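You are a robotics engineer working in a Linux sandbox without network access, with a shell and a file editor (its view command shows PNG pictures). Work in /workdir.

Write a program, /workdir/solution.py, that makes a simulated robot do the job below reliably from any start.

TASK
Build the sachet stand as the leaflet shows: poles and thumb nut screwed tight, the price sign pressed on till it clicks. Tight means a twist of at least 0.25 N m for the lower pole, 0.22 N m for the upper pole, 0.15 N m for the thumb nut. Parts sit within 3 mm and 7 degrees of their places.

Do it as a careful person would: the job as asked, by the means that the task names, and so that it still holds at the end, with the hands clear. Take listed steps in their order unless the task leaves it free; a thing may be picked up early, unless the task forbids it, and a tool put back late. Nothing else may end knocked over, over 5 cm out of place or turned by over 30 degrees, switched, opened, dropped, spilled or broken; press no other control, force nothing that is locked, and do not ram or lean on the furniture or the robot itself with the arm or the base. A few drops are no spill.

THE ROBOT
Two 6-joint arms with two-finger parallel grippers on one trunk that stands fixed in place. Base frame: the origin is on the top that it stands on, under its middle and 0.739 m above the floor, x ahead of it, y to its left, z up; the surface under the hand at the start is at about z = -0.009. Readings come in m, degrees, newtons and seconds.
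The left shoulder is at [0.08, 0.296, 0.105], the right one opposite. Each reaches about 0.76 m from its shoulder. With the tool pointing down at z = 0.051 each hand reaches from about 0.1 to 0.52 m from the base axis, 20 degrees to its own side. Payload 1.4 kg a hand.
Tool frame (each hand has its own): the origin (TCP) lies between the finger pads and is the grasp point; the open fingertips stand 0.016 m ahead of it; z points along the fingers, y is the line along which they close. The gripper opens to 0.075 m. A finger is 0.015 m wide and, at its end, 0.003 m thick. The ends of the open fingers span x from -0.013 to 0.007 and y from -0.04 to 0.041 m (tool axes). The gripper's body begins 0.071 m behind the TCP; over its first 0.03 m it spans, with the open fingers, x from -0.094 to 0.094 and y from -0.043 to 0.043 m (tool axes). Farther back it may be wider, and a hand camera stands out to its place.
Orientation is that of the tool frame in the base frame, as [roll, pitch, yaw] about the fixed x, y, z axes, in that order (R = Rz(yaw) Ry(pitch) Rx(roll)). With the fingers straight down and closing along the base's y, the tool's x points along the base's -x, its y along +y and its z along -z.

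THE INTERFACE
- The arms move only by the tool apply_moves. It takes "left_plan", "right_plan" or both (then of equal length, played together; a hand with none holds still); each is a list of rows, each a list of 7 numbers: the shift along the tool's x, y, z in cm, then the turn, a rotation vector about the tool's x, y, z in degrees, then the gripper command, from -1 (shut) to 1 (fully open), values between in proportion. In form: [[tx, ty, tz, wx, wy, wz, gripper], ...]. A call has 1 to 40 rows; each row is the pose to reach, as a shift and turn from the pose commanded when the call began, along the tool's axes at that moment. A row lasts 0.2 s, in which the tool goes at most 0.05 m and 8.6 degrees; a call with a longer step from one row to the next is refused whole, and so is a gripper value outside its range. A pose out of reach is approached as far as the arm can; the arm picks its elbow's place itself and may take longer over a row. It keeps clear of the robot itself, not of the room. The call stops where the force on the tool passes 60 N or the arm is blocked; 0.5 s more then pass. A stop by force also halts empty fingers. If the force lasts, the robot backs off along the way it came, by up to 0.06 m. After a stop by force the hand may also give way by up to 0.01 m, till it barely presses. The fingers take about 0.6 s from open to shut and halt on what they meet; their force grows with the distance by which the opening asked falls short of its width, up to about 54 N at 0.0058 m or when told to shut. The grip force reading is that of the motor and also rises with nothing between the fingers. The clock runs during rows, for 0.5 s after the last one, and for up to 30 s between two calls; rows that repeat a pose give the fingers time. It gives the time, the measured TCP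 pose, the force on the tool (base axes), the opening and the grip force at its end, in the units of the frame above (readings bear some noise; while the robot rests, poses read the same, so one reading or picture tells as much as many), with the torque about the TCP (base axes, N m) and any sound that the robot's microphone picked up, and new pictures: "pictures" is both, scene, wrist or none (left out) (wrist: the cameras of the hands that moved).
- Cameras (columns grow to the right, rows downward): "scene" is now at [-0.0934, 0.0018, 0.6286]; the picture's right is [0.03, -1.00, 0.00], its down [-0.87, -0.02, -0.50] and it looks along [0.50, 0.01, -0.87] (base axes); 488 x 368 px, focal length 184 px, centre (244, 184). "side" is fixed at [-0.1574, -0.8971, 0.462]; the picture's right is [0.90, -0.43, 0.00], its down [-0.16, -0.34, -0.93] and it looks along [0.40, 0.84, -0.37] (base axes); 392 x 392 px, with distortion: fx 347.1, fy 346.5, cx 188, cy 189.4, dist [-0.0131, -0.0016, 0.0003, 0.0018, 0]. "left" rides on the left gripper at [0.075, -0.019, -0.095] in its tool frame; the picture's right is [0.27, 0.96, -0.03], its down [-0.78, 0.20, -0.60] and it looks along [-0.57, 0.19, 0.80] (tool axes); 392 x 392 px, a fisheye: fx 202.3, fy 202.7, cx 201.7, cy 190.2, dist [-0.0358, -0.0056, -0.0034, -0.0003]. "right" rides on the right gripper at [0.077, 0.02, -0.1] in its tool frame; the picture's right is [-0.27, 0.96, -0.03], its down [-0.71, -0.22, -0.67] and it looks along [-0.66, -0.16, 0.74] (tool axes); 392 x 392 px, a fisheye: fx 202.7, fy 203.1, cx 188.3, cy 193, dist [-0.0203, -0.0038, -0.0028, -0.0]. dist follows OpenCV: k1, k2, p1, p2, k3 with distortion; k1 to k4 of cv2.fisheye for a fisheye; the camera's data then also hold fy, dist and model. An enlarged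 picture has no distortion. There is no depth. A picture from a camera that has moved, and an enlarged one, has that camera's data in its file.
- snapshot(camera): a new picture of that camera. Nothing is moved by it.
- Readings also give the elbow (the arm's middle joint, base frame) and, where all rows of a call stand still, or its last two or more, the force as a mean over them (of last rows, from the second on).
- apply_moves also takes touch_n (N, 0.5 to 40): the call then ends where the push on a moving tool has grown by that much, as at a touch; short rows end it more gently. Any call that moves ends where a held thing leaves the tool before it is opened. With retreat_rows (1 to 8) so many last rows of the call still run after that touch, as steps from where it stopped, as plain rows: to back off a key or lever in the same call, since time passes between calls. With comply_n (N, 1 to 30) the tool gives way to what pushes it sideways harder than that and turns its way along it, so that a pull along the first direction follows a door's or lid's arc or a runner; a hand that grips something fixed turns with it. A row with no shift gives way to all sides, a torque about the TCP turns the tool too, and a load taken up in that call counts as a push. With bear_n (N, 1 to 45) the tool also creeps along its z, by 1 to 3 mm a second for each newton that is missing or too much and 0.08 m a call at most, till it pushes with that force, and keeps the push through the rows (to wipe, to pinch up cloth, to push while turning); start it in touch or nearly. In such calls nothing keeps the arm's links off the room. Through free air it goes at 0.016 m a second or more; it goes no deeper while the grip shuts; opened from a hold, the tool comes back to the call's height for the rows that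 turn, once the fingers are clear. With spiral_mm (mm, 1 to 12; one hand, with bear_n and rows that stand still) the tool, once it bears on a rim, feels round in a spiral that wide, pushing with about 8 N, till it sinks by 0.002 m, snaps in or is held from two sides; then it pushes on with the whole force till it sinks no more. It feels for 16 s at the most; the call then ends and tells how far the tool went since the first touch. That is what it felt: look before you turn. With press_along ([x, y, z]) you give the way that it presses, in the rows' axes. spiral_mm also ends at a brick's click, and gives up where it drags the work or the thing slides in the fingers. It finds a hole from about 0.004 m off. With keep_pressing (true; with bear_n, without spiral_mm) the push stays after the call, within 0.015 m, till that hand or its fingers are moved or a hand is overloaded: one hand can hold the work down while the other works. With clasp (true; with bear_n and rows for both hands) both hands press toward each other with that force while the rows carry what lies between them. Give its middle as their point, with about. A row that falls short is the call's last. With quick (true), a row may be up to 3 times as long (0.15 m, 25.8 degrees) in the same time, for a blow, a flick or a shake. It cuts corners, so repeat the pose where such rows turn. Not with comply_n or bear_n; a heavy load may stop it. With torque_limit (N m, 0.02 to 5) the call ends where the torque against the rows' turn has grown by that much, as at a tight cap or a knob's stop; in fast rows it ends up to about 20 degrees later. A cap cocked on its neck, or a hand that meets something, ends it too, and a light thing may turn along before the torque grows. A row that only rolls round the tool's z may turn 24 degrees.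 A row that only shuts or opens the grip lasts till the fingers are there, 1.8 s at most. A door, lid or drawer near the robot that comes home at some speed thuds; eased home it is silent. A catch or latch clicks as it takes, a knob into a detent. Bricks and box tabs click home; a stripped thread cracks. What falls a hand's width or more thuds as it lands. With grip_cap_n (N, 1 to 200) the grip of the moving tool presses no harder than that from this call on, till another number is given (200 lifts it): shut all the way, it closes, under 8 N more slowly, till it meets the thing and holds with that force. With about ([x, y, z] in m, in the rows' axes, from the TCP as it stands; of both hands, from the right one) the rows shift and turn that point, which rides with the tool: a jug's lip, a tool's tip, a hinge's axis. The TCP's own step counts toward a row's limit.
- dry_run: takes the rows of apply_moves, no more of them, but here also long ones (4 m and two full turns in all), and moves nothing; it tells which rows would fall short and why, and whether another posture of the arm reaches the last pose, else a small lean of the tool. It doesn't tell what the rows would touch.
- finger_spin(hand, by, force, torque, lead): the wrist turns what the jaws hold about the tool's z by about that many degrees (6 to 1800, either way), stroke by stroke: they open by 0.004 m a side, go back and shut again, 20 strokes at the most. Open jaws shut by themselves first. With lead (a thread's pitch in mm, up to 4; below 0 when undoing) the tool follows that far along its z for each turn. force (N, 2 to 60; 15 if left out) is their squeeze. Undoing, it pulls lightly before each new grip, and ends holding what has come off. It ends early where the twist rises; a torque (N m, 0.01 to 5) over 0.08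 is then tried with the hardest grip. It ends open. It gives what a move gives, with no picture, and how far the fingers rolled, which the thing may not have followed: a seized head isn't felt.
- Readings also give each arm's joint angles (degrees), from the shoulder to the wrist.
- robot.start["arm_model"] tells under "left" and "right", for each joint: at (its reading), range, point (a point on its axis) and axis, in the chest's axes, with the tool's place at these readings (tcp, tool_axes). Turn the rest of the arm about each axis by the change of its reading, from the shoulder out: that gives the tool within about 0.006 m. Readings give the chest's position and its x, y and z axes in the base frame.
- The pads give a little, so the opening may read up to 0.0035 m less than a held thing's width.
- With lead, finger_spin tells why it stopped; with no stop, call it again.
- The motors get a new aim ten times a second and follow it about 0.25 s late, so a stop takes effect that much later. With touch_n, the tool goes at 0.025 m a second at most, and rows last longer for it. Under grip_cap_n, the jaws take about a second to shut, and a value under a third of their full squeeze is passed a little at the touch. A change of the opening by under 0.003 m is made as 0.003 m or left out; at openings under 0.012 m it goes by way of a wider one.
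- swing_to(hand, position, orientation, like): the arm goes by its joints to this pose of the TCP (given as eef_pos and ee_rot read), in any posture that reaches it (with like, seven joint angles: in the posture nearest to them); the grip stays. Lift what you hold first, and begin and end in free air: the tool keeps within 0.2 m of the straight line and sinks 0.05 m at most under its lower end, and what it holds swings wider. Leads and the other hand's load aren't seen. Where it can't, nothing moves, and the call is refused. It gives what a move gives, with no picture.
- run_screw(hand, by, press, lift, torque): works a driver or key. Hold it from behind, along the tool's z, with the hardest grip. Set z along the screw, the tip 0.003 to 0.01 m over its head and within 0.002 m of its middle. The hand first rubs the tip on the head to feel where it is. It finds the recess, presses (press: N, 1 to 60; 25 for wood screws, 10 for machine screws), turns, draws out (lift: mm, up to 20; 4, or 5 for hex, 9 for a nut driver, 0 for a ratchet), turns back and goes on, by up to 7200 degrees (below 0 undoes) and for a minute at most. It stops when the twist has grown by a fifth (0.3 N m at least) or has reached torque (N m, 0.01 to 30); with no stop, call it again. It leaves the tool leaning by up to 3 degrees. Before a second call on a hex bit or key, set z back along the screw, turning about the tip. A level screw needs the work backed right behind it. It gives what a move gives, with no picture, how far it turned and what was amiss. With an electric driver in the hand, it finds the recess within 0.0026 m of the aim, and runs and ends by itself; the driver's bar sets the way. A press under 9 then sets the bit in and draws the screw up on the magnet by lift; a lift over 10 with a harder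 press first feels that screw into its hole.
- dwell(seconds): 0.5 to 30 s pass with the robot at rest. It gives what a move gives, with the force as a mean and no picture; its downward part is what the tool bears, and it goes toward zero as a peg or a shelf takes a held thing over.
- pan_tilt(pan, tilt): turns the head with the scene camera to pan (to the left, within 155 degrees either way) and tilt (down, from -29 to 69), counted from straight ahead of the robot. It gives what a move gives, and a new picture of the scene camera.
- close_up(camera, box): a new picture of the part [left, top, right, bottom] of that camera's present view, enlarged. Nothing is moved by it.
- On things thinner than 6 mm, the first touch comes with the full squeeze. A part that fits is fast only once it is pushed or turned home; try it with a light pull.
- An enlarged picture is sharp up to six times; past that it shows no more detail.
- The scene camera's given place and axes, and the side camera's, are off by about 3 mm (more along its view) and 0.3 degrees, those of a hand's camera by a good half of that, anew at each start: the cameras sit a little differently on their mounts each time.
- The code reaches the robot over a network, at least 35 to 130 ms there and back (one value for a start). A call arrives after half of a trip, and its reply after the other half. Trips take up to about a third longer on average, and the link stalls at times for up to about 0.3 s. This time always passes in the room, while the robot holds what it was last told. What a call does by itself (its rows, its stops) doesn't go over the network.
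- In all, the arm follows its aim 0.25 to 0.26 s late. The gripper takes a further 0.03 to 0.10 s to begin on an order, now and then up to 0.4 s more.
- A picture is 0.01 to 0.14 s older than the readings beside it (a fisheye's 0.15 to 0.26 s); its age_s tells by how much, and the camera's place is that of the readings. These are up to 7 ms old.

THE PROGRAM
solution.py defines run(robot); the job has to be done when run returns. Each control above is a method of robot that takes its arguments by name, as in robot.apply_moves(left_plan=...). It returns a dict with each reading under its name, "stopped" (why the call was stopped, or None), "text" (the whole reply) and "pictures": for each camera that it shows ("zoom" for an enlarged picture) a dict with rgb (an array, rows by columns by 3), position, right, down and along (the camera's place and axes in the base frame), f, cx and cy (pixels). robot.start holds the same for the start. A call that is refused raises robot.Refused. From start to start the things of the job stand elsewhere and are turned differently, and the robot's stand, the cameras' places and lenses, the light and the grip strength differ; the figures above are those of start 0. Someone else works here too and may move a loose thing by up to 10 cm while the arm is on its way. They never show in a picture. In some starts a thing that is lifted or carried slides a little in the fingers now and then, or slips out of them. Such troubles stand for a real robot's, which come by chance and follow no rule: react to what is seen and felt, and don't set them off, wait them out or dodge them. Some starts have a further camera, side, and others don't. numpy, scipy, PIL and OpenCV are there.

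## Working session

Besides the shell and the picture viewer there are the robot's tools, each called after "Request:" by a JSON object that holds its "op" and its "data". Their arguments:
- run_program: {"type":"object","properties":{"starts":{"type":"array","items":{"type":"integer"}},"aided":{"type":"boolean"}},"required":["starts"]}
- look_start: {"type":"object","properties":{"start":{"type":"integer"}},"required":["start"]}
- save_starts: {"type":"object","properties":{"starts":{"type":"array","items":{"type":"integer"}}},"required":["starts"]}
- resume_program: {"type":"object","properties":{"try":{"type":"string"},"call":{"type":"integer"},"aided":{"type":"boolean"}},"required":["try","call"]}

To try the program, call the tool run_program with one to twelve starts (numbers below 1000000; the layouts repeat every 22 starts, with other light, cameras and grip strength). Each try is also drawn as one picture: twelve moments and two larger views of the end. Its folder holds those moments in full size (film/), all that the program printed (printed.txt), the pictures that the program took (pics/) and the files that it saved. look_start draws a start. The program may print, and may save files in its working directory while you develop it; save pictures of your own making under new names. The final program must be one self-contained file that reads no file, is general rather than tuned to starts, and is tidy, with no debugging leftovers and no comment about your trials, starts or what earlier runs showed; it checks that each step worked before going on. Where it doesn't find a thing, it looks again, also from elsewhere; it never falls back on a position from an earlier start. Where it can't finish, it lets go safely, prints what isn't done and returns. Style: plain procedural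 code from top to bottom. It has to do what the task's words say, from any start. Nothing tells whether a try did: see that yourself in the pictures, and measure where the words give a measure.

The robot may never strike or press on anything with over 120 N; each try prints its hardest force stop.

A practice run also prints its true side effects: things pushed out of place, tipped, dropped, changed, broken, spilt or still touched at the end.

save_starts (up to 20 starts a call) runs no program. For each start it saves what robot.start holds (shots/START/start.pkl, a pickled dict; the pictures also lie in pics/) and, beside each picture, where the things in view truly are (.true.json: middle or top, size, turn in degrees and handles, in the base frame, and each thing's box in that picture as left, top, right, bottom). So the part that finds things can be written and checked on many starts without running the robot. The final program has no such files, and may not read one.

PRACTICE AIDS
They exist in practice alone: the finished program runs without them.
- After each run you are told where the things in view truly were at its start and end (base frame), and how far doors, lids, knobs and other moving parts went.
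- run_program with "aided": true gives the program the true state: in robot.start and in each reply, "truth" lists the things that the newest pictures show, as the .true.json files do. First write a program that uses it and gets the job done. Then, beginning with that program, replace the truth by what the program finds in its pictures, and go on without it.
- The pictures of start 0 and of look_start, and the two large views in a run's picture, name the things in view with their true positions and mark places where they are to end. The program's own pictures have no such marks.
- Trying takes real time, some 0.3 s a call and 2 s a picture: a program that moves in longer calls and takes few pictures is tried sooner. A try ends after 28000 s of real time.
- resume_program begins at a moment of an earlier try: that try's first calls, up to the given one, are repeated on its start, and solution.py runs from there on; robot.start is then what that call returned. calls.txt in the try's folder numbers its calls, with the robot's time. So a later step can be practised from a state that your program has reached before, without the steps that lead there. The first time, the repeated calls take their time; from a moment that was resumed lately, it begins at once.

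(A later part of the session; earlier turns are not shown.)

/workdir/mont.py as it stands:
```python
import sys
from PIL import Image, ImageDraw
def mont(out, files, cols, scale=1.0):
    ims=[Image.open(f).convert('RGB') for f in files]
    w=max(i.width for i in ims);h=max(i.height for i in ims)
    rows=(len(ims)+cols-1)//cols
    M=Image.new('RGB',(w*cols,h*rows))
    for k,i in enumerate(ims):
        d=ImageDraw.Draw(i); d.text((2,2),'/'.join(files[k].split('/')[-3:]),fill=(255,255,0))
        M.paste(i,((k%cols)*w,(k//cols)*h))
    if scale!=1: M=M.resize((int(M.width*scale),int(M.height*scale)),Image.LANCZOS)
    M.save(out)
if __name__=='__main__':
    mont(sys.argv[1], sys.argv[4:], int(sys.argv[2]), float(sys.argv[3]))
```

View /workdir/tmp/a.png

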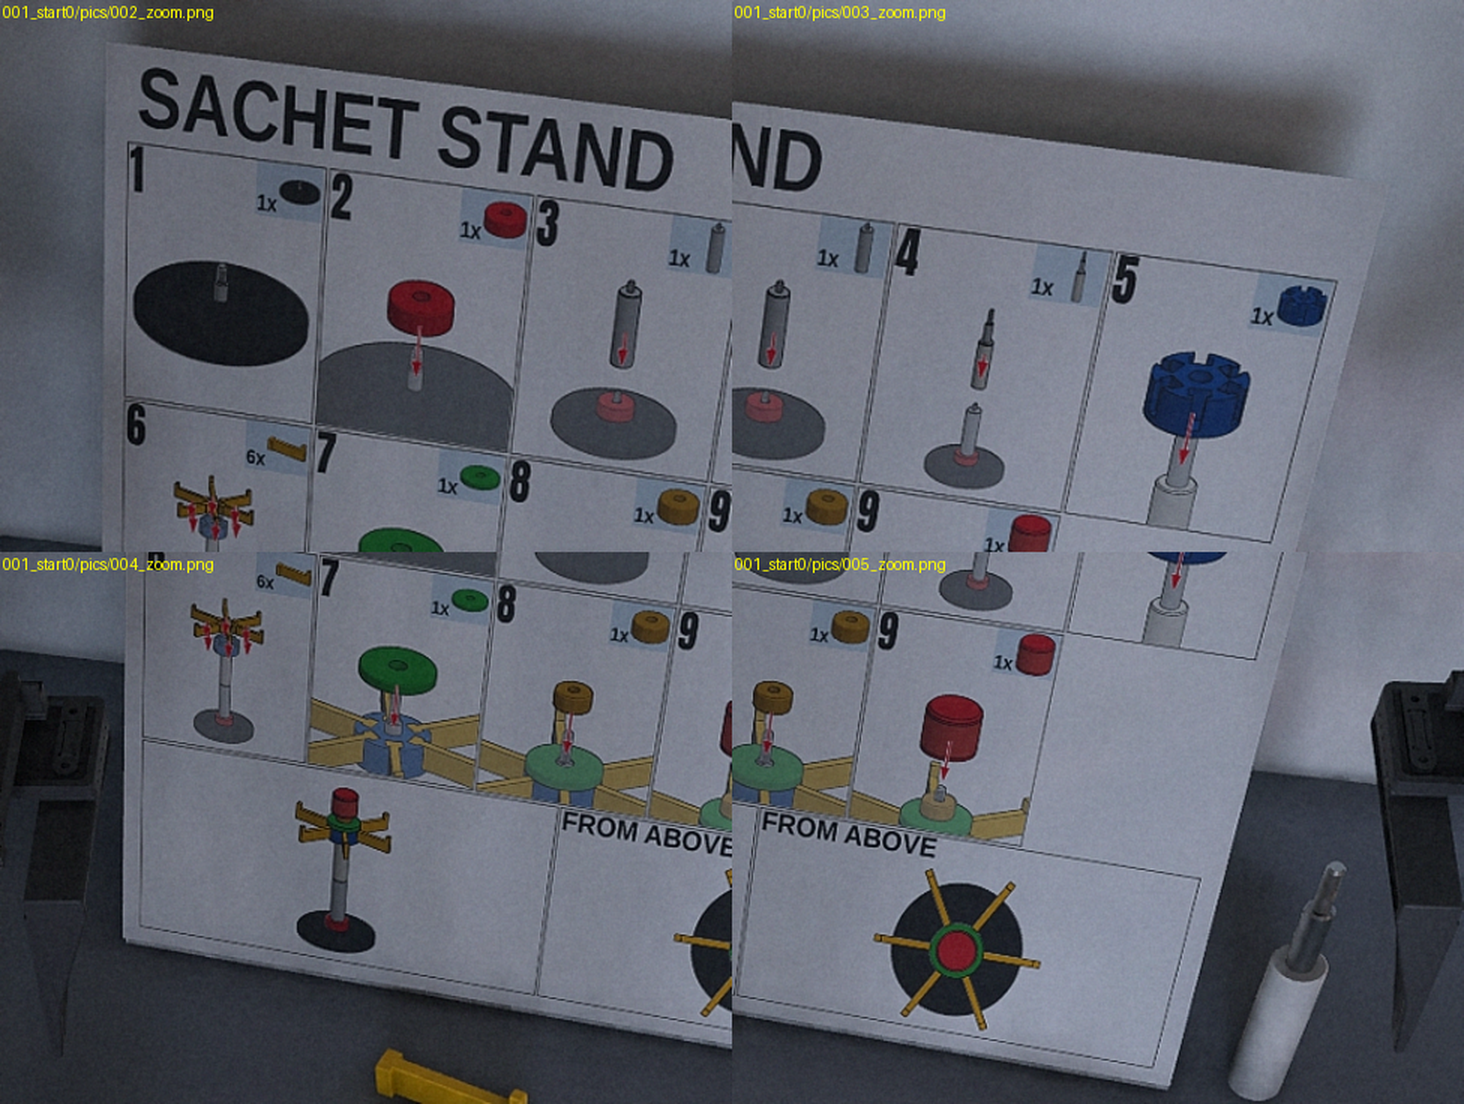

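View /workdir/tmp/b.png

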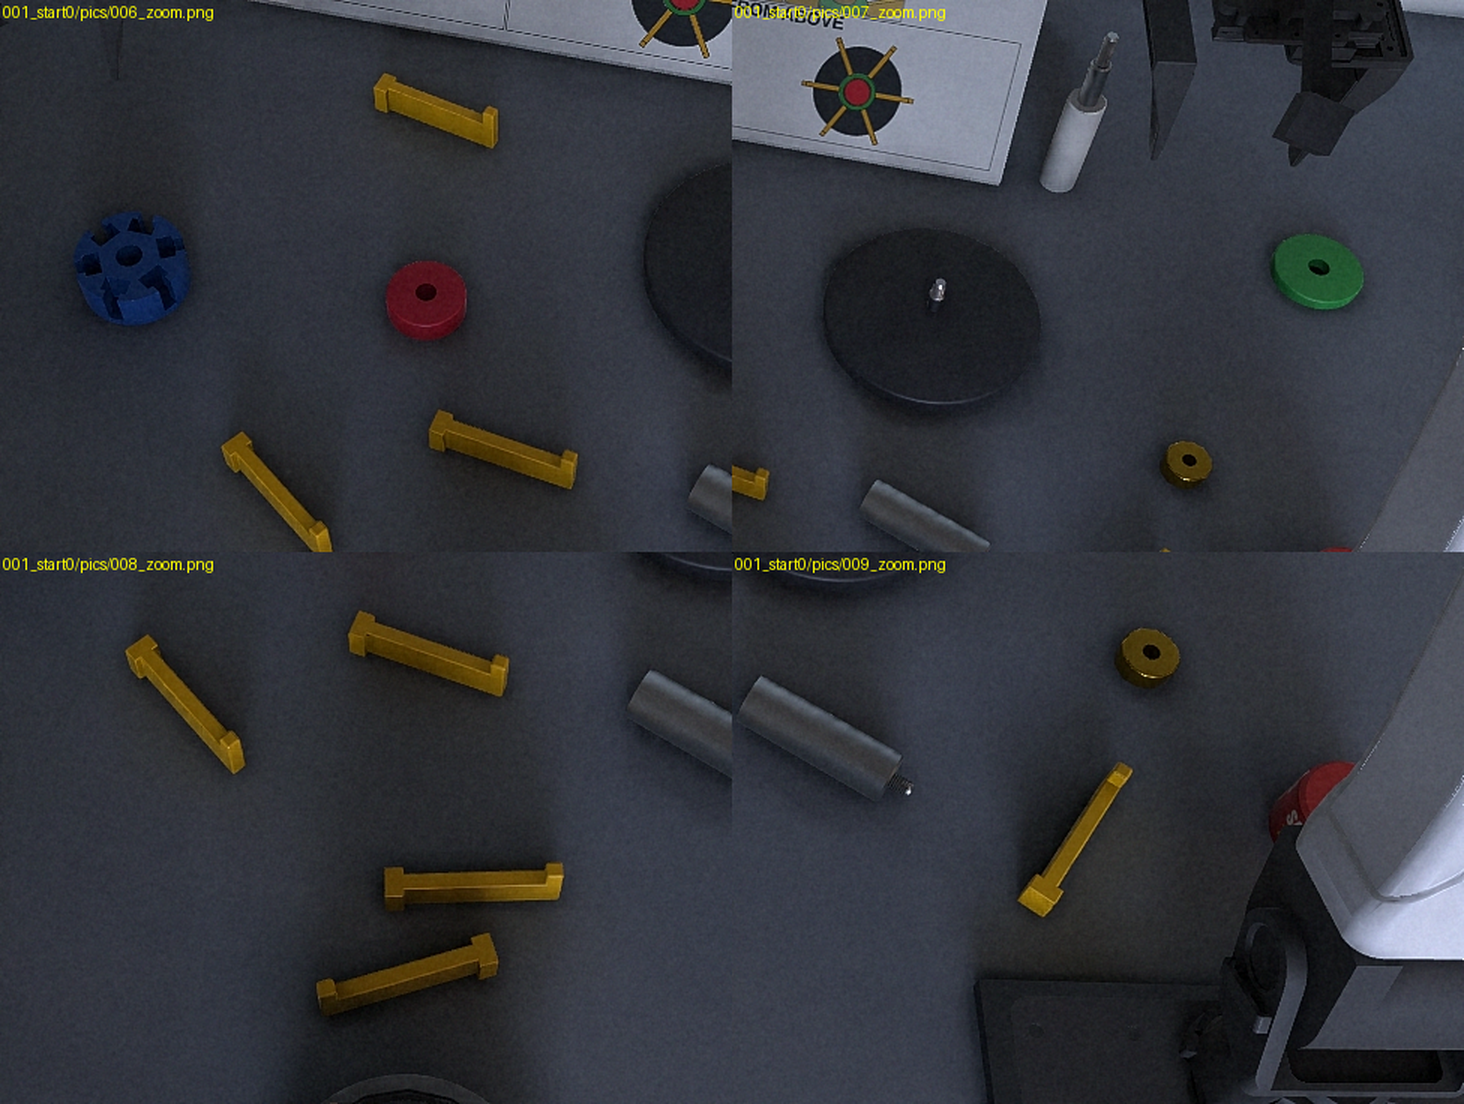

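View /workdir/runs/001_start0/film.png

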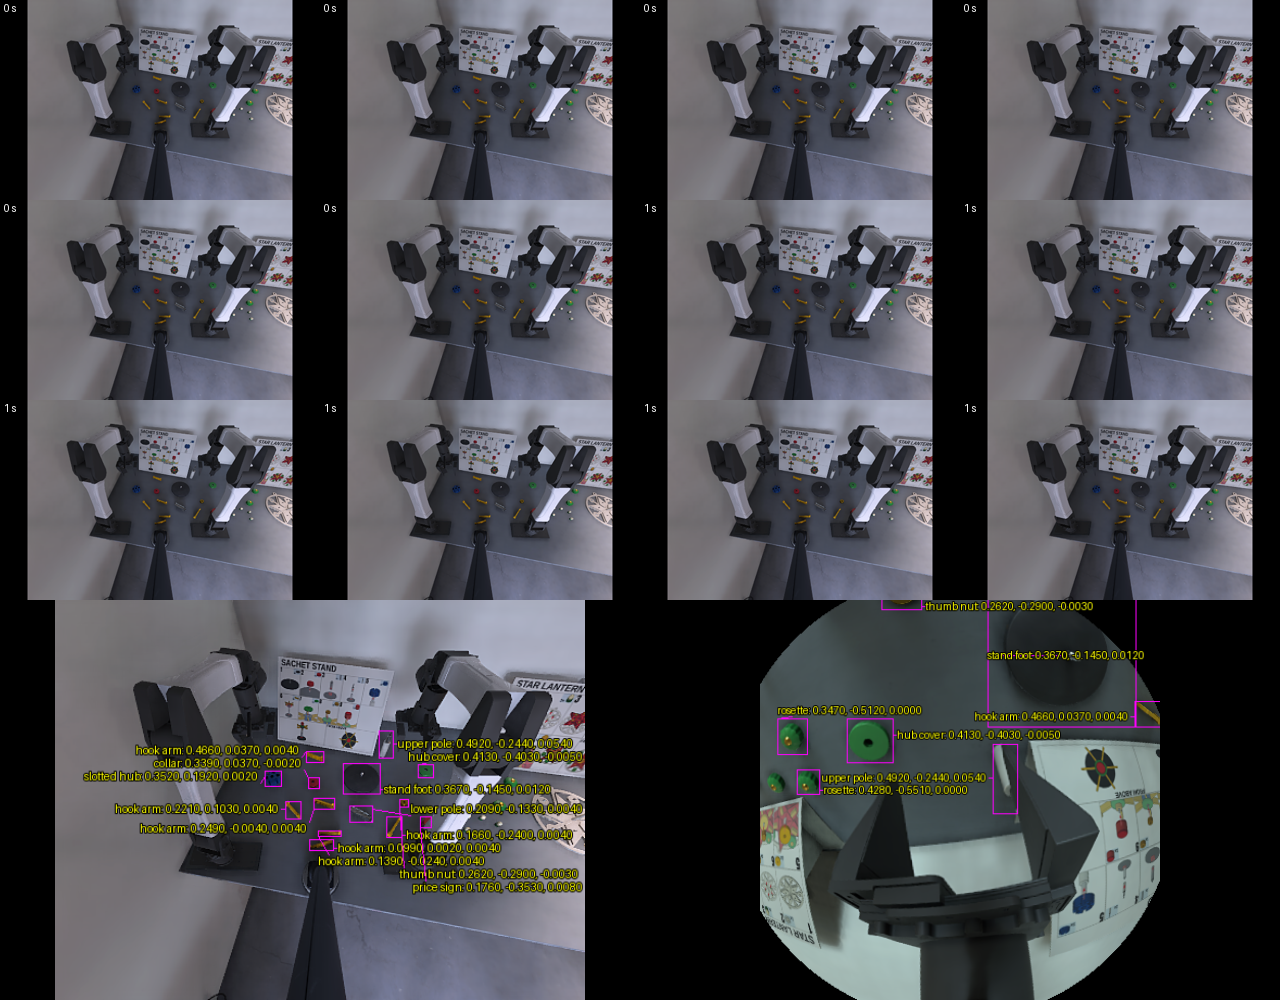

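```bash
cd /workdir && python3 mont.py tmp/a.png 3 1.2 shots/{1,2,3,4,5,6}/pics/000_scene.png; python3 mont.py tmp/b.png 3 1.2 shots/{7,8,9,10,11,0}/pics/000_scene.png; python3 - <<'EOF'
import json,glob,pickle
for s in range(12):
    th={}
    for f in glob.glob(f'shots/{s}/pics/*.true.json'):
        for t in json.load(open(f))['things']:
            th[(t['name'],tuple(t['centre']))]=t
    st=pickle.load(open(f'shots/{s}/start.pkl','rb'))
    print('START',s, list(st['pictures']), st['left_eef_pos'], st['right_eef_pos'], st['head pan, tilt'], st['pictures']['scene']['position'], st['pictures']['scene']['f'])
    for k in sorted(th):
        t=th[k]; print('   ',t['name'],t['centre'],t['size'],t['yaw'],t['tilt'],t['foot_top_z'])
EOF
```

```text
START 0 ['scene', 'right', 'left', 'side'] [0.3879, 0.2216, 0.1245] [0.3987, -0.2948, 0.1289] [1.6, 60.0] [-0.0934  0.0018  0.6286] 184.4
    collar [0.339, 0.037, -0.002] [0.042, 0.042, 0.014] -59.0 0 [-0.009, 0.005]
    hook arm [0.099, 0.002, 0.004] [0.073, 0.013, 0.026] 108.0 0 [-0.009, 0.018]
    hook arm [0.139, -0.024, 0.004] [0.073, 0.013, 0.026] -87.0 0 [-0.009, 0.018]
    hook arm [0.166, -0.24, 0.004] [0.073, 0.013, 0.026] -36.0 0 [-0.009, 0.018]
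    hook arm [0.221, 0.103, 0.004] [0.073, 0.013, 0.026] -138.0 0 [-0.009, 0.018]
    hook arm [0.249, -0.004, 0.004] [0.073, 0.013, 0.026] -110.0 0 [-0.009, 0.018]
    hook arm [0.466, 0.037, 0.004] [0.073, 0.013, 0.026] -115.0 0 [-0.009, 0.018]
    hub cover [0.413, -0.403, -0.005] [0.058, 0.058, 0.008] 106.0 0 [-0.009, -0.001]
    lower pole [0.209, -0.133, 0.004] [0.025, 0.025, 0.083] -123.0 90 [-0.009, 0.016]
    price sign [0.176, -0.353, 0.008] [0.044, 0.044, 0.033] 105.0 0 [-0.009, 0.024]
    rosette [0.347, -0.512, 0.0] [0.04, 0.04, 0.018] -44.0 0 [-0.009, 0.01]
    rosette [0.428, -0.551, 0.0] [0.04, 0.04, 0.018] -125.0 0 [-0.009, 0.01]
    slotted hub [0.352, 0.192, 0.002] [0.058, 0.058, 0.022] -12.0 0 [-0.009, 0.013]
    stand foot [0.367, -0.145, 0.012] [0.139, 0.139, 0.042] 101.0 0 [-0.009, 0.033]
    thumb nut [0.262, -0.29, -0.003] [0.028, 0.028, 0.012] 159.0 0 [-0.009, 0.003]
    upper pole [0.492, -0.244, 0.054] [0.025, 0.025, 0.126] -118.0 0 [-0.009, 0.117]
START 1 ['scene', 'right', 'left', 'side'] [0.397, 0.2943, 0.1171] [0.3979, -0.294, 0.1242] [-12.4, 57.7] [-0.0924 -0.0148  0.6313] 229.5
    collar [0.266, -0.25, 0.007] [0.043, 0.043, 0.014] 112.0 0 [0.0, 0.014]
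    hook arm [0.185, 0.233, 0.013] [0.075, 0.013, 0.027] -139.0 0 [0.0, 0.027]
    hook arm [0.253, -0.006, 0.013] [0.075, 0.013, 0.027] -112.0 0 [0.0, 0.027]
    hook arm [0.336, 0.178, 0.013] [0.075, 0.013, 0.027] -99.0 0 [0.0, 0.027]
    hook arm [0.419, 0.125, 0.013] [0.075, 0.013, 0.027] -54.0 0 [0.0, 0.027]
    hook arm [0.468, 0.135, 0.013] [0.075, 0.013, 0.027] 105.0 0 [0.0, 0.027]
    hook arm [0.471, -0.119, 0.013] [0.075, 0.013, 0.027] -94.0 0 [0.0, 0.027]
    hub cover [0.35, -0.327, 0.004] [0.059, 0.059, 0.008] -42.0 0 [0.0, 0.008]
    lower pole [0.279, 0.189, 0.012] [0.025, 0.025, 0.085] -79.0 90 [0.0, 0.025]
    price sign [0.265, 0.101, 0.016] [0.045, 0.045, 0.034] -103.0 0 [0.0, 0.033]
    rosette [0.349, -0.422, 0.008] [0.036, 0.036, 0.017] -113.0 0 [0.0, 0.016]
    rosette [0.423, -0.403, 0.008] [0.036, 0.036, 0.017] -97.0 0 [0.0, 0.016]
    slotted hub [0.125, -0.102, 0.011] [0.059, 0.059, 0.022] -50.0 0 [0.0, 0.022]
    stand foot [0.356, -0.074, 0.021] [0.142, 0.142, 0.043] -109.0 0 [0.0, 0.042]
    thumb nut [0.18, 0.108, 0.006] [0.028, 0.028, 0.012] 137.0 0 [0.0, 0.012]
    upper pole [0.494, -0.227, 0.064] [0.025, 0.025, 0.129] -125.0 0 [0.0, 0.128]
START 2 ['scene', 'right', 'left', 'side'] [0.3984, 0.2941, 0.1118] [0.3973, -0.2946, 0.1243] [25.4, 57.6] [-0.0973  0.0297  0.6314] 221.9
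    collar [0.151, 0.058, -0.002] [0.042, 0.042, 0.014] 178.0 0 [-0.009, 0.005]
    hook arm [0.088, 0.146, 0.004] [0.075, 0.013, 0.027] -147.0 0 [-0.009, 0.018]
    hook arm [0.186, 0.465, 0.004] [0.075, 0.013, 0.027] 78.0 0 [-0.009, 0.018]
    hook arm [0.234, 0.256, 0.004] [0.075, 0.013, 0.027] 121.0 0 [-0.009, 0.018]
    hook arm [0.354, 0.425, 0.004] [0.075, 0.013, 0.027] -123.0 0 [-0.009, 0.018]
    hook arm [0.456, 0.203, 0.004] [0.075, 0.013, 0.027] -83.0 0 [-0.009, 0.018]
    hook arm [0.481, 0.333, 0.004] [0.075, 0.013, 0.027] 88.0 0 [-0.009, 0.018]
    hub cover [0.348, -0.164, -0.005] [0.059, 0.059, 0.008] -125.0 0 [-0.009, -0.001]
    lower pole [0.298, 0.254, 0.004] [0.025, 0.025, 0.085] 91.0 90 [-0.009, 0.016]
    price sign [0.165, 0.384, 0.008] [0.044, 0.044, 0.033] 168.0 0 [-0.009, 0.024]
    rosette [0.329, -0.27, -0.001] [0.035, 0.035, 0.016] -77.0 0 [-0.009, 0.007]
    rosette [0.418, -0.366, -0.001] [0.035, 0.035, 0.016] -63.0 0 [-0.009, 0.007]
    slotted hub [0.162, -0.141, 0.002] [0.059, 0.059, 0.022] 58.0 0 [-0.009, 0.013]
    stand foot [0.371, 0.047, 0.012] [0.142, 0.142, 0.042] -172.0 0 [-0.009, 0.033]
    thumb nut [0.368, 0.271, -0.003] [0.028, 0.028, 0.012] 95.0 0 [-0.009, 0.003]
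    upper pole [0.446, -0.1, 0.055] [0.025, 0.025, 0.128] -101.0 0 [-0.009, 0.119]
START 3 ['scene', 'right', 'left', 'side'] [0.3972, 0.2935, 0.1177] [0.3979, -0.2947, 0.1252] [6.1, 58.6] [-0.0921  0.0072  0.6303] 226.6
    collar [0.309, -0.144, 0.006] [0.042, 0.042, 0.014] 61.0 0 [-0.001, 0.013]
    hook arm [0.119, 0.01, 0.012] [0.073, 0.013, 0.026] -37.0 0 [-0.001, 0.025]
    hook arm [0.127, 0.279, 0.012] [0.073, 0.013, 0.026] 76.0 0 [-0.001, 0.025]
    hook arm [0.269, -0.272, 0.012] [0.073, 0.013, 0.026] 78.0 0 [-0.001, 0.025]
    hook arm [0.475, 0.152, 0.012] [0.073, 0.013, 0.026] -171.0 0 [-0.001, 0.025]
    hook arm [0.481, 0.215, 0.012] [0.073, 0.013, 0.026] -41.0 0 [-0.001, 0.025]
    hook arm [0.509, 0.384, 0.012] [0.073, 0.013, 0.026] -112.0 0 [-0.001, 0.025]
    hub cover [0.18, -0.091, 0.003] [0.057, 0.057, 0.008] 179.0 0 [-0.001, 0.007]
    lower pole [0.328, 0.356, 0.011] [0.025, 0.025, 0.083] -124.0 90 [-0.001, 0.023]
    price sign [0.256, 0.152, 0.015] [0.044, 0.044, 0.033] 84.0 0 [-0.001, 0.031]
    rosette [0.304, -0.375, 0.007] [0.035, 0.035, 0.016] -83.0 0 [-0.001, 0.015]
    rosette [0.405, -0.412, 0.007] [0.035, 0.035, 0.016] -71.0 0 [-0.001, 0.015]
    slotted hub [0.454, 0.003, 0.01] [0.057, 0.057, 0.022] -74.0 0 [-0.001, 0.02]
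    stand foot [0.332, 0.036, 0.019] [0.139, 0.139, 0.042] -105.0 0 [-0.001, 0.04]
    thumb nut [0.175, 0.056, 0.005] [0.028, 0.028, 0.012] -174.0 0 [-0.001, 0.011]
    upper pole [0.396, -0.136, 0.061] [0.025, 0.025, 0.126] -145.0 0 [-0.001, 0.124]
START 4 ['scene', 'right', 'left', 'side'] [0.397, 0.2939, 0.1188] [0.3977, -0.2934, 0.1257] [-4.2, 57.3] [-0.0905 -0.0051  0.6318] 191.1
    collar [0.379, -0.434, 0.007] [0.041, 0.041, 0.014] 12.0 0 [0.0, 0.014]
    hook arm [0.138, 0.137, 0.013] [0.073, 0.013, 0.026] -122.0 0 [0.0, 0.026]
    hook arm [0.209, -0.013, 0.013] [0.073, 0.013, 0.026] 45.0 0 [0.0, 0.026]
    hook arm [0.286, -0.089, 0.013] [0.073, 0.013, 0.026] -143.0 0 [0.0, 0.026]
    hook arm [0.321, 0.022, 0.013] [0.073, 0.013, 0.026] 141.0 0 [0.0, 0.026]
    hook arm [0.441, 0.246, 0.013] [0.073, 0.013, 0.026] -58.0 0 [0.0, 0.026]
    hook arm [0.51, 0.135, 0.013] [0.073, 0.013, 0.026] 81.0 0 [0.0, 0.026]
    hub cover [0.416, 0.041, 0.004] [0.057, 0.057, 0.008] -80.0 0 [0.0, 0.008]
    lower pole [0.272, -0.259, 0.012] [0.025, 0.025, 0.082] 12.0 90 [0.0, 0.024]
    price sign [0.416, 0.133, 0.016] [0.043, 0.043, 0.032] 130.0 0 [0.0, 0.032]
    rosette [0.306, -0.471, 0.008] [0.036, 0.036, 0.016] -130.0 0 [0.0, 0.016]
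    rosette [0.413, -0.513, 0.008] [0.036, 0.036, 0.016] -77.0 0 [0.0, 0.016]
    slotted hub [0.204, -0.366, 0.011] [0.057, 0.057, 0.022] -137.0 0 [0.0, 0.022]
    stand foot [0.419, -0.12, 0.021] [0.137, 0.137, 0.041] -100.0 0 [0.0, 0.041]
    thumb nut [0.177, -0.172, 0.006] [0.027, 0.027, 0.012] 108.0 0 [0.0, 0.012]
    upper pole [0.365, -0.276, 0.062] [0.025, 0.025, 0.124] -97.0 0 [0.0, 0.124]
START 5 ['scene', 'right', 'left', 'side'] [0.3972, 0.2935, 0.1168] [0.3978, -0.294, 0.1248] [29.9, 48.4] [-0.092   0.0391  0.6433] 213.6
    collar [0.464, 0.496, 0.004] [0.045, 0.045, 0.015] 82.0 0 [-0.003, 0.012]
    hook arm [0.12, 0.435, 0.011] [0.079, 0.014, 0.028] 14.0 0 [-0.003, 0.025]
    hook arm [0.191, 0.483, 0.011] [0.079, 0.014, 0.028] 104.0 0 [-0.003, 0.025]
    hook arm [0.242, 0.278, 0.011] [0.079, 0.014, 0.028] -126.0 0 [-0.003, 0.025]
    hook arm [0.243, 0.576, 0.011] [0.079, 0.014, 0.028] 145.0 0 [-0.003, 0.025]
    hook arm [0.273, 0.361, 0.011] [0.079, 0.014, 0.028] 160.0 0 [-0.003, 0.025]
    hook arm [0.487, 0.411, 0.011] [0.079, 0.014, 0.028] -7.0 0 [-0.003, 0.025]
    hub cover [0.24, 0.028, 0.001] [0.062, 0.062, 0.009] -170.0 0 [-0.003, 0.005]
    lower pole [0.542, -0.029, 0.01] [0.027, 0.027, 0.09] 138.0 90 [-0.003, 0.023]
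    price sign [0.251, 0.168, 0.014] [0.047, 0.047, 0.035] -49.0 0 [-0.003, 0.032]
    rosette [0.416, -0.289, 0.005] [0.035, 0.035, 0.016] -75.0 0 [-0.003, 0.013]
    rosette [0.48, -0.256, 0.005] [0.035, 0.035, 0.016] -74.0 0 [-0.003, 0.013]
    slotted hub [0.36, 0.56, 0.008] [0.062, 0.062, 0.023] -62.0 0 [-0.003, 0.02]
    stand foot [0.407, 0.215, 0.019] [0.149, 0.149, 0.045] -123.0 0 [-0.003, 0.041]
    thumb nut [0.337, 0.014, 0.003] [0.03, 0.03, 0.013] -51.0 0 [-0.003, 0.009]
    upper pole [0.41, 0.03, 0.064] [0.027, 0.027, 0.135] -90.0 0 [-0.003, 0.132]
START 6 ['scene', 'right', 'left', 'side'] [0.3984, 0.2938, 0.1137] [0.3973, -0.2938, 0.1241] [-7.7, 53.2] [-0.0867 -0.0098  0.637 ] 223.9
    collar [0.466, 0.035, -0.001] [0.045, 0.045, 0.015] -162.0 0 [-0.009, 0.006]
    hook arm [0.165, 0.036, 0.005] [0.079, 0.014, 0.028] 169.0 0 [-0.009, 0.019]
    hook arm [0.179, 0.149, 0.005] [0.079, 0.014, 0.028] 54.0 0 [-0.009, 0.019]
    hook arm [0.204, -0.039, 0.005] [0.079, 0.014, 0.028] 69.0 0 [-0.009, 0.019]
    hook arm [0.324, 0.369, 0.005] [0.079, 0.014, 0.028] -85.0 0 [-0.009, 0.019]
    hook arm [0.361, 0.083, 0.005] [0.079, 0.014, 0.028] -72.0 0 [-0.009, 0.019]
    hook arm [0.452, -0.192, 0.005] [0.079, 0.014, 0.028] -76.0 0 [-0.009, 0.019]
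    hub cover [0.221, -0.208, -0.005] [0.062, 0.062, 0.009] 27.0 0 [-0.009, 0.0]
    lower pole [0.437, 0.177, 0.004] [0.027, 0.027, 0.09] 137.0 90 [-0.009, 0.018]
    price sign [0.517, 0.229, 0.009] [0.047, 0.047, 0.035] -167.0 0 [-0.009, 0.026]
    rosette [0.254, -0.433, -0.001] [0.035, 0.035, 0.016] -112.0 0 [-0.009, 0.007]
    rosette [0.419, -0.432, -0.001] [0.035, 0.035, 0.016] -60.0 0 [-0.009, 0.007]
    slotted hub [0.168, -0.355, 0.003] [0.062, 0.062, 0.023] 28.0 0 [-0.009, 0.015]
    stand foot [0.353, -0.087, 0.013] [0.149, 0.149, 0.045] 174.0 0 [-0.009, 0.036]
    thumb nut [0.283, 0.107, -0.003] [0.03, 0.03, 0.013] 143.0 0 [-0.009, 0.004]
    upper pole [0.368, -0.227, 0.059] [0.027, 0.027, 0.135] -92.0 0 [-0.009, 0.126]
START 7 ['scene', 'right', 'left', 'side'] [0.3974, 0.2935, 0.1155] [0.398, -0.2953, 0.1241] [24.9, 54.2] [-0.0939  0.0307  0.6356] 229.1
    collar [0.422, 0.326, -0.001] [0.044, 0.044, 0.015] -143.0 0 [-0.008, 0.006]
    hook arm [0.087, 0.46, 0.005] [0.077, 0.014, 0.028] -22.0 0 [-0.008, 0.019]
    hook arm [0.156, 0.222, 0.005] [0.077, 0.014, 0.028] 155.0 0 [-0.008, 0.019]
    hook arm [0.213, 0.136, 0.005] [0.077, 0.014, 0.028] 148.0 0 [-0.008, 0.019]
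    hook arm [0.371, 0.433, 0.005] [0.077, 0.014, 0.028] 83.0 0 [-0.008, 0.019]
    hook arm [0.424, 0.476, 0.005] [0.077, 0.014, 0.028] 128.0 0 [-0.008, 0.019]
    hook arm [0.499, -0.07, 0.005] [0.077, 0.014, 0.028] -92.0 0 [-0.008, 0.019]
    hub cover [0.372, -0.142, -0.004] [0.06, 0.06, 0.008] 43.0 0 [-0.008, 0.0]
    lower pole [0.325, 0.306, 0.005] [0.026, 0.026, 0.087] -38.0 90 [-0.008, 0.018]
    price sign [0.44, 0.576, 0.009] [0.046, 0.046, 0.034] 141.0 0 [-0.008, 0.026]
    rosette [0.408, -0.352, 0.0] [0.038, 0.038, 0.017] -146.0 0 [-0.008, 0.009]
    rosette [0.451, -0.269, 0.0] [0.038, 0.038, 0.017] -99.0 0 [-0.008, 0.009]
    slotted hub [0.203, -0.013, 0.003] [0.06, 0.06, 0.023] -167.0 0 [-0.008, 0.014]
    stand foot [0.359, 0.176, 0.013] [0.146, 0.146, 0.044] 102.0 0 [-0.008, 0.035]
    thumb nut [0.371, -0.023, -0.002] [0.029, 0.029, 0.012] -79.0 0 [-0.008, 0.004]
    upper pole [0.44, 0.01, 0.058] [0.026, 0.026, 0.132] -50.0 0 [-0.008, 0.124]
START 8 ['scene', 'right', 'left', 'side'] [0.397, 0.2941, 0.1173] [0.3972, -0.2945, 0.1243] [3.3, 60.9] [-0.0945  0.0038  0.6275] 229.7
    collar [0.1, -0.164, 0.004] [0.044, 0.044, 0.015] 142.0 0 [-0.004, 0.011]
    hook arm [0.105, 0.033, 0.01] [0.077, 0.014, 0.028] -129.0 0 [-0.004, 0.024]
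    hook arm [0.15, 0.188, 0.01] [0.077, 0.014, 0.028] -13.0 0 [-0.004, 0.024]
    hook arm [0.16, 0.273, 0.01] [0.077, 0.014, 0.028] -149.0 0 [-0.004, 0.024]
    hook arm [0.195, 0.074, 0.01] [0.077, 0.014, 0.028] 163.0 0 [-0.004, 0.024]
    hook arm [0.234, 0.03, 0.01] [0.077, 0.014, 0.028] 6.0 0 [-0.004, 0.024]
    hook arm [0.321, 0.216, 0.01] [0.077, 0.014, 0.028] -124.0 0 [-0.004, 0.024]
    hub cover [0.363, -0.294, 0.0] [0.061, 0.061, 0.008] 93.0 0 [-0.004, 0.005]
    lower pole [0.249, -0.142, 0.009] [0.026, 0.026, 0.088] -152.0 90 [-0.004, 0.022]
    price sign [0.276, 0.356, 0.013] [0.046, 0.046, 0.035] 178.0 0 [-0.004, 0.031]
    rosette [0.375, -0.393, 0.005] [0.039, 0.039, 0.018] -64.0 0 [-0.004, 0.014]
    rosette [0.456, -0.359, 0.005] [0.039, 0.039, 0.018] -140.0 0 [-0.004, 0.014]
    slotted hub [0.233, -0.299, 0.008] [0.061, 0.061, 0.023] -40.0 0 [-0.004, 0.019]
    stand foot [0.383, 0.069, 0.018] [0.147, 0.147, 0.044] -68.0 0 [-0.004, 0.04]
    thumb nut [0.464, 0.215, 0.003] [0.029, 0.029, 0.013] -129.0 0 [-0.004, 0.009]
    upper pole [0.363, -0.153, 0.063] [0.026, 0.026, 0.133] -102.0 0 [-0.004, 0.129]
START 9 ['scene', 'right', 'left', 'side'] [0.397, 0.2939, 0.1068] [0.3979, -0.2939, 0.125] [0.2, 65.7] [-1.001e-01  2.000e-04  6.223e-01] 232.2
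    collar [0.108, -0.189, 0.0] [0.04, 0.04, 0.013] 176.0 0 [-0.006, 0.007]
    hook arm [0.002, -0.167, 0.006] [0.07, 0.013, 0.025] -16.0 0 [-0.006, 0.019]
    hook arm [0.167, -0.038, 0.006] [0.07, 0.013, 0.025] -26.0 0 [-0.006, 0.019]
    hook arm [0.209, 0.19, 0.006] [0.07, 0.013, 0.025] -69.0 0 [-0.006, 0.019]
    hook arm [0.23, 0.027, 0.006] [0.07, 0.013, 0.025] -85.0 0 [-0.006, 0.019]
    hook arm [0.298, 0.354, 0.006] [0.07, 0.013, 0.025] -6.0 0 [-0.006, 0.019]
    hook arm [0.382, 0.196, 0.006] [0.07, 0.013, 0.025] -65.0 0 [-0.006, 0.019]
    hub cover [0.22, -0.286, -0.002] [0.055, 0.055, 0.008] 66.0 0 [-0.006, 0.001]
    lower pole [0.298, 0.24, 0.006] [0.024, 0.024, 0.08] -172.0 90 [-0.006, 0.018]
    price sign [0.425, 0.253, 0.009] [0.042, 0.042, 0.031] -81.0 0 [-0.006, 0.025]
    rosette [0.33, -0.393, 0.002] [0.037, 0.037, 0.017] -65.0 0 [-0.006, 0.011]
    rosette [0.343, -0.474, 0.002] [0.037, 0.037, 0.017] -77.0 0 [-0.006, 0.011]
    slotted hub [0.234, -0.133, 0.004] [0.055, 0.055, 0.021] -2.0 0 [-0.006, 0.015]
    stand foot [0.338, -0.039, 0.014] [0.133, 0.133, 0.04] 92.0 0 [-0.006, 0.034]
    thumb nut [0.169, 0.072, 0.0] [0.027, 0.027, 0.011] -88.0 0 [-0.006, 0.005]
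    upper pole [0.324, -0.147, 0.054] [0.024, 0.024, 0.12] -101.0 0 [-0.006, 0.114]
START 10 ['scene', 'right', 'left', 'side'] [0.3969, 0.2939, 0.1171] [0.3972, -0.2943, 0.1245] [13.8, 55.7] [-0.0908  0.017   0.6337] 241.4
    collar [0.405, 0.236, 0.006] [0.041, 0.041, 0.014] -22.0 0 [-0.001, 0.013]
    hook arm [0.165, 0.289, 0.012] [0.072, 0.013, 0.026] 75.0 0 [-0.001, 0.025]
    hook arm [0.241, 0.184, 0.012] [0.072, 0.013, 0.026] -34.0 0 [-0.001, 0.025]
    hook arm [0.249, 0.062, 0.012] [0.072, 0.013, 0.026] 77.0 0 [-0.001, 0.025]
    hook arm [0.34, 0.189, 0.012] [0.072, 0.013, 0.026] 32.0 0 [-0.001, 0.025]
    hook arm [0.447, 0.14, 0.012] [0.072, 0.013, 0.026] 150.0 0 [-0.001, 0.025]
    hook arm [0.481, 0.042, 0.012] [0.072, 0.013, 0.026] 69.0 0 [-0.001, 0.025]
    hub cover [0.138, 0.116, 0.003] [0.056, 0.056, 0.008] -60.0 0 [-0.001, 0.007]
    lower pole [0.381, 0.348, 0.011] [0.024, 0.024, 0.082] 75.0 90 [-0.001, 0.023]
    price sign [0.504, 0.296, 0.015] [0.043, 0.043, 0.032] -136.0 0 [-0.001, 0.031]
    rosette [0.278, -0.308, 0.007] [0.035, 0.035, 0.016] -144.0 0 [-0.001, 0.015]
    rosette [0.409, -0.393, 0.007] [0.035, 0.035, 0.016] -72.0 0 [-0.001, 0.015]
    slotted hub [0.25, -0.225, 0.01] [0.056, 0.056, 0.021] 160.0 0 [-0.001, 0.021]
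    stand foot [0.361, -0.006, 0.02] [0.136, 0.136, 0.041] -114.0 0 [-0.001, 0.04]
    thumb nut [0.426, -0.266, 0.005] [0.027, 0.027, 0.012] 44.0 0 [-0.001, 0.011]
    upper pole [0.411, -0.149, 0.061] [0.024, 0.024, 0.123] -89.0 0 [-0.001, 0.122]
START 11 ['scene', 'right', 'left', 'side'] [0.3979, 0.2939, 0.1169] [0.3972, -0.2941, 0.1244] [4.9, 58.0] [-0.0913  0.006   0.6309] 229.3
    collar [0.347, 0.255, 0.001] [0.044, 0.044, 0.015] -59.0 0 [-0.006, 0.008]
    hook arm [0.171, 0.033, 0.008] [0.078, 0.014, 0.028] 122.0 0 [-0.006, 0.022]
    hook arm [0.219, 0.107, 0.008] [0.078, 0.014, 0.028] -98.0 0 [-0.006, 0.022]
    hook arm [0.347, 0.191, 0.008] [0.078, 0.014, 0.028] -32.0 0 [-0.006, 0.022]
    hook arm [0.373, 0.403, 0.008] [0.078, 0.014, 0.028] -66.0 0 [-0.006, 0.022]
    hook arm [0.412, 0.249, 0.008] [0.078, 0.014, 0.028] 84.0 0 [-0.006, 0.022]
    hook arm [0.437, -0.171, 0.008] [0.078, 0.014, 0.028] 24.0 0 [-0.006, 0.022]
    hub cover [0.326, -0.297, -0.002] [0.061, 0.061, 0.008] -41.0 0 [-0.006, 0.002]
    lower pole [0.44, 0.081, 0.007] [0.026, 0.026, 0.089] 96.0 90 [-0.006, 0.02]
    price sign [0.311, -0.125, 0.011] [0.046, 0.046, 0.035] 45.0 0 [-0.006, 0.028]
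    rosette [0.37, -0.402, 0.002] [0.037, 0.037, 0.017] -66.0 0 [-0.006, 0.01]
    rosette [0.411, -0.349, 0.002] [0.037, 0.037, 0.017] -99.0 0 [-0.006, 0.01]
    slotted hub [0.23, 0.322, 0.005] [0.061, 0.061, 0.023] 36.0 0 [-0.006, 0.017]
    stand foot [0.331, 0.045, 0.016] [0.148, 0.148, 0.044] -79.0 0 [-0.006, 0.038]
    thumb nut [0.148, -0.245, 0.0] [0.03, 0.03, 0.013] -78.0 0 [-0.006, 0.006]
    upper pole [0.415, -0.029, 0.06] [0.026, 0.026, 0.134] -114.0 0 [-0.006, 0.127]
```

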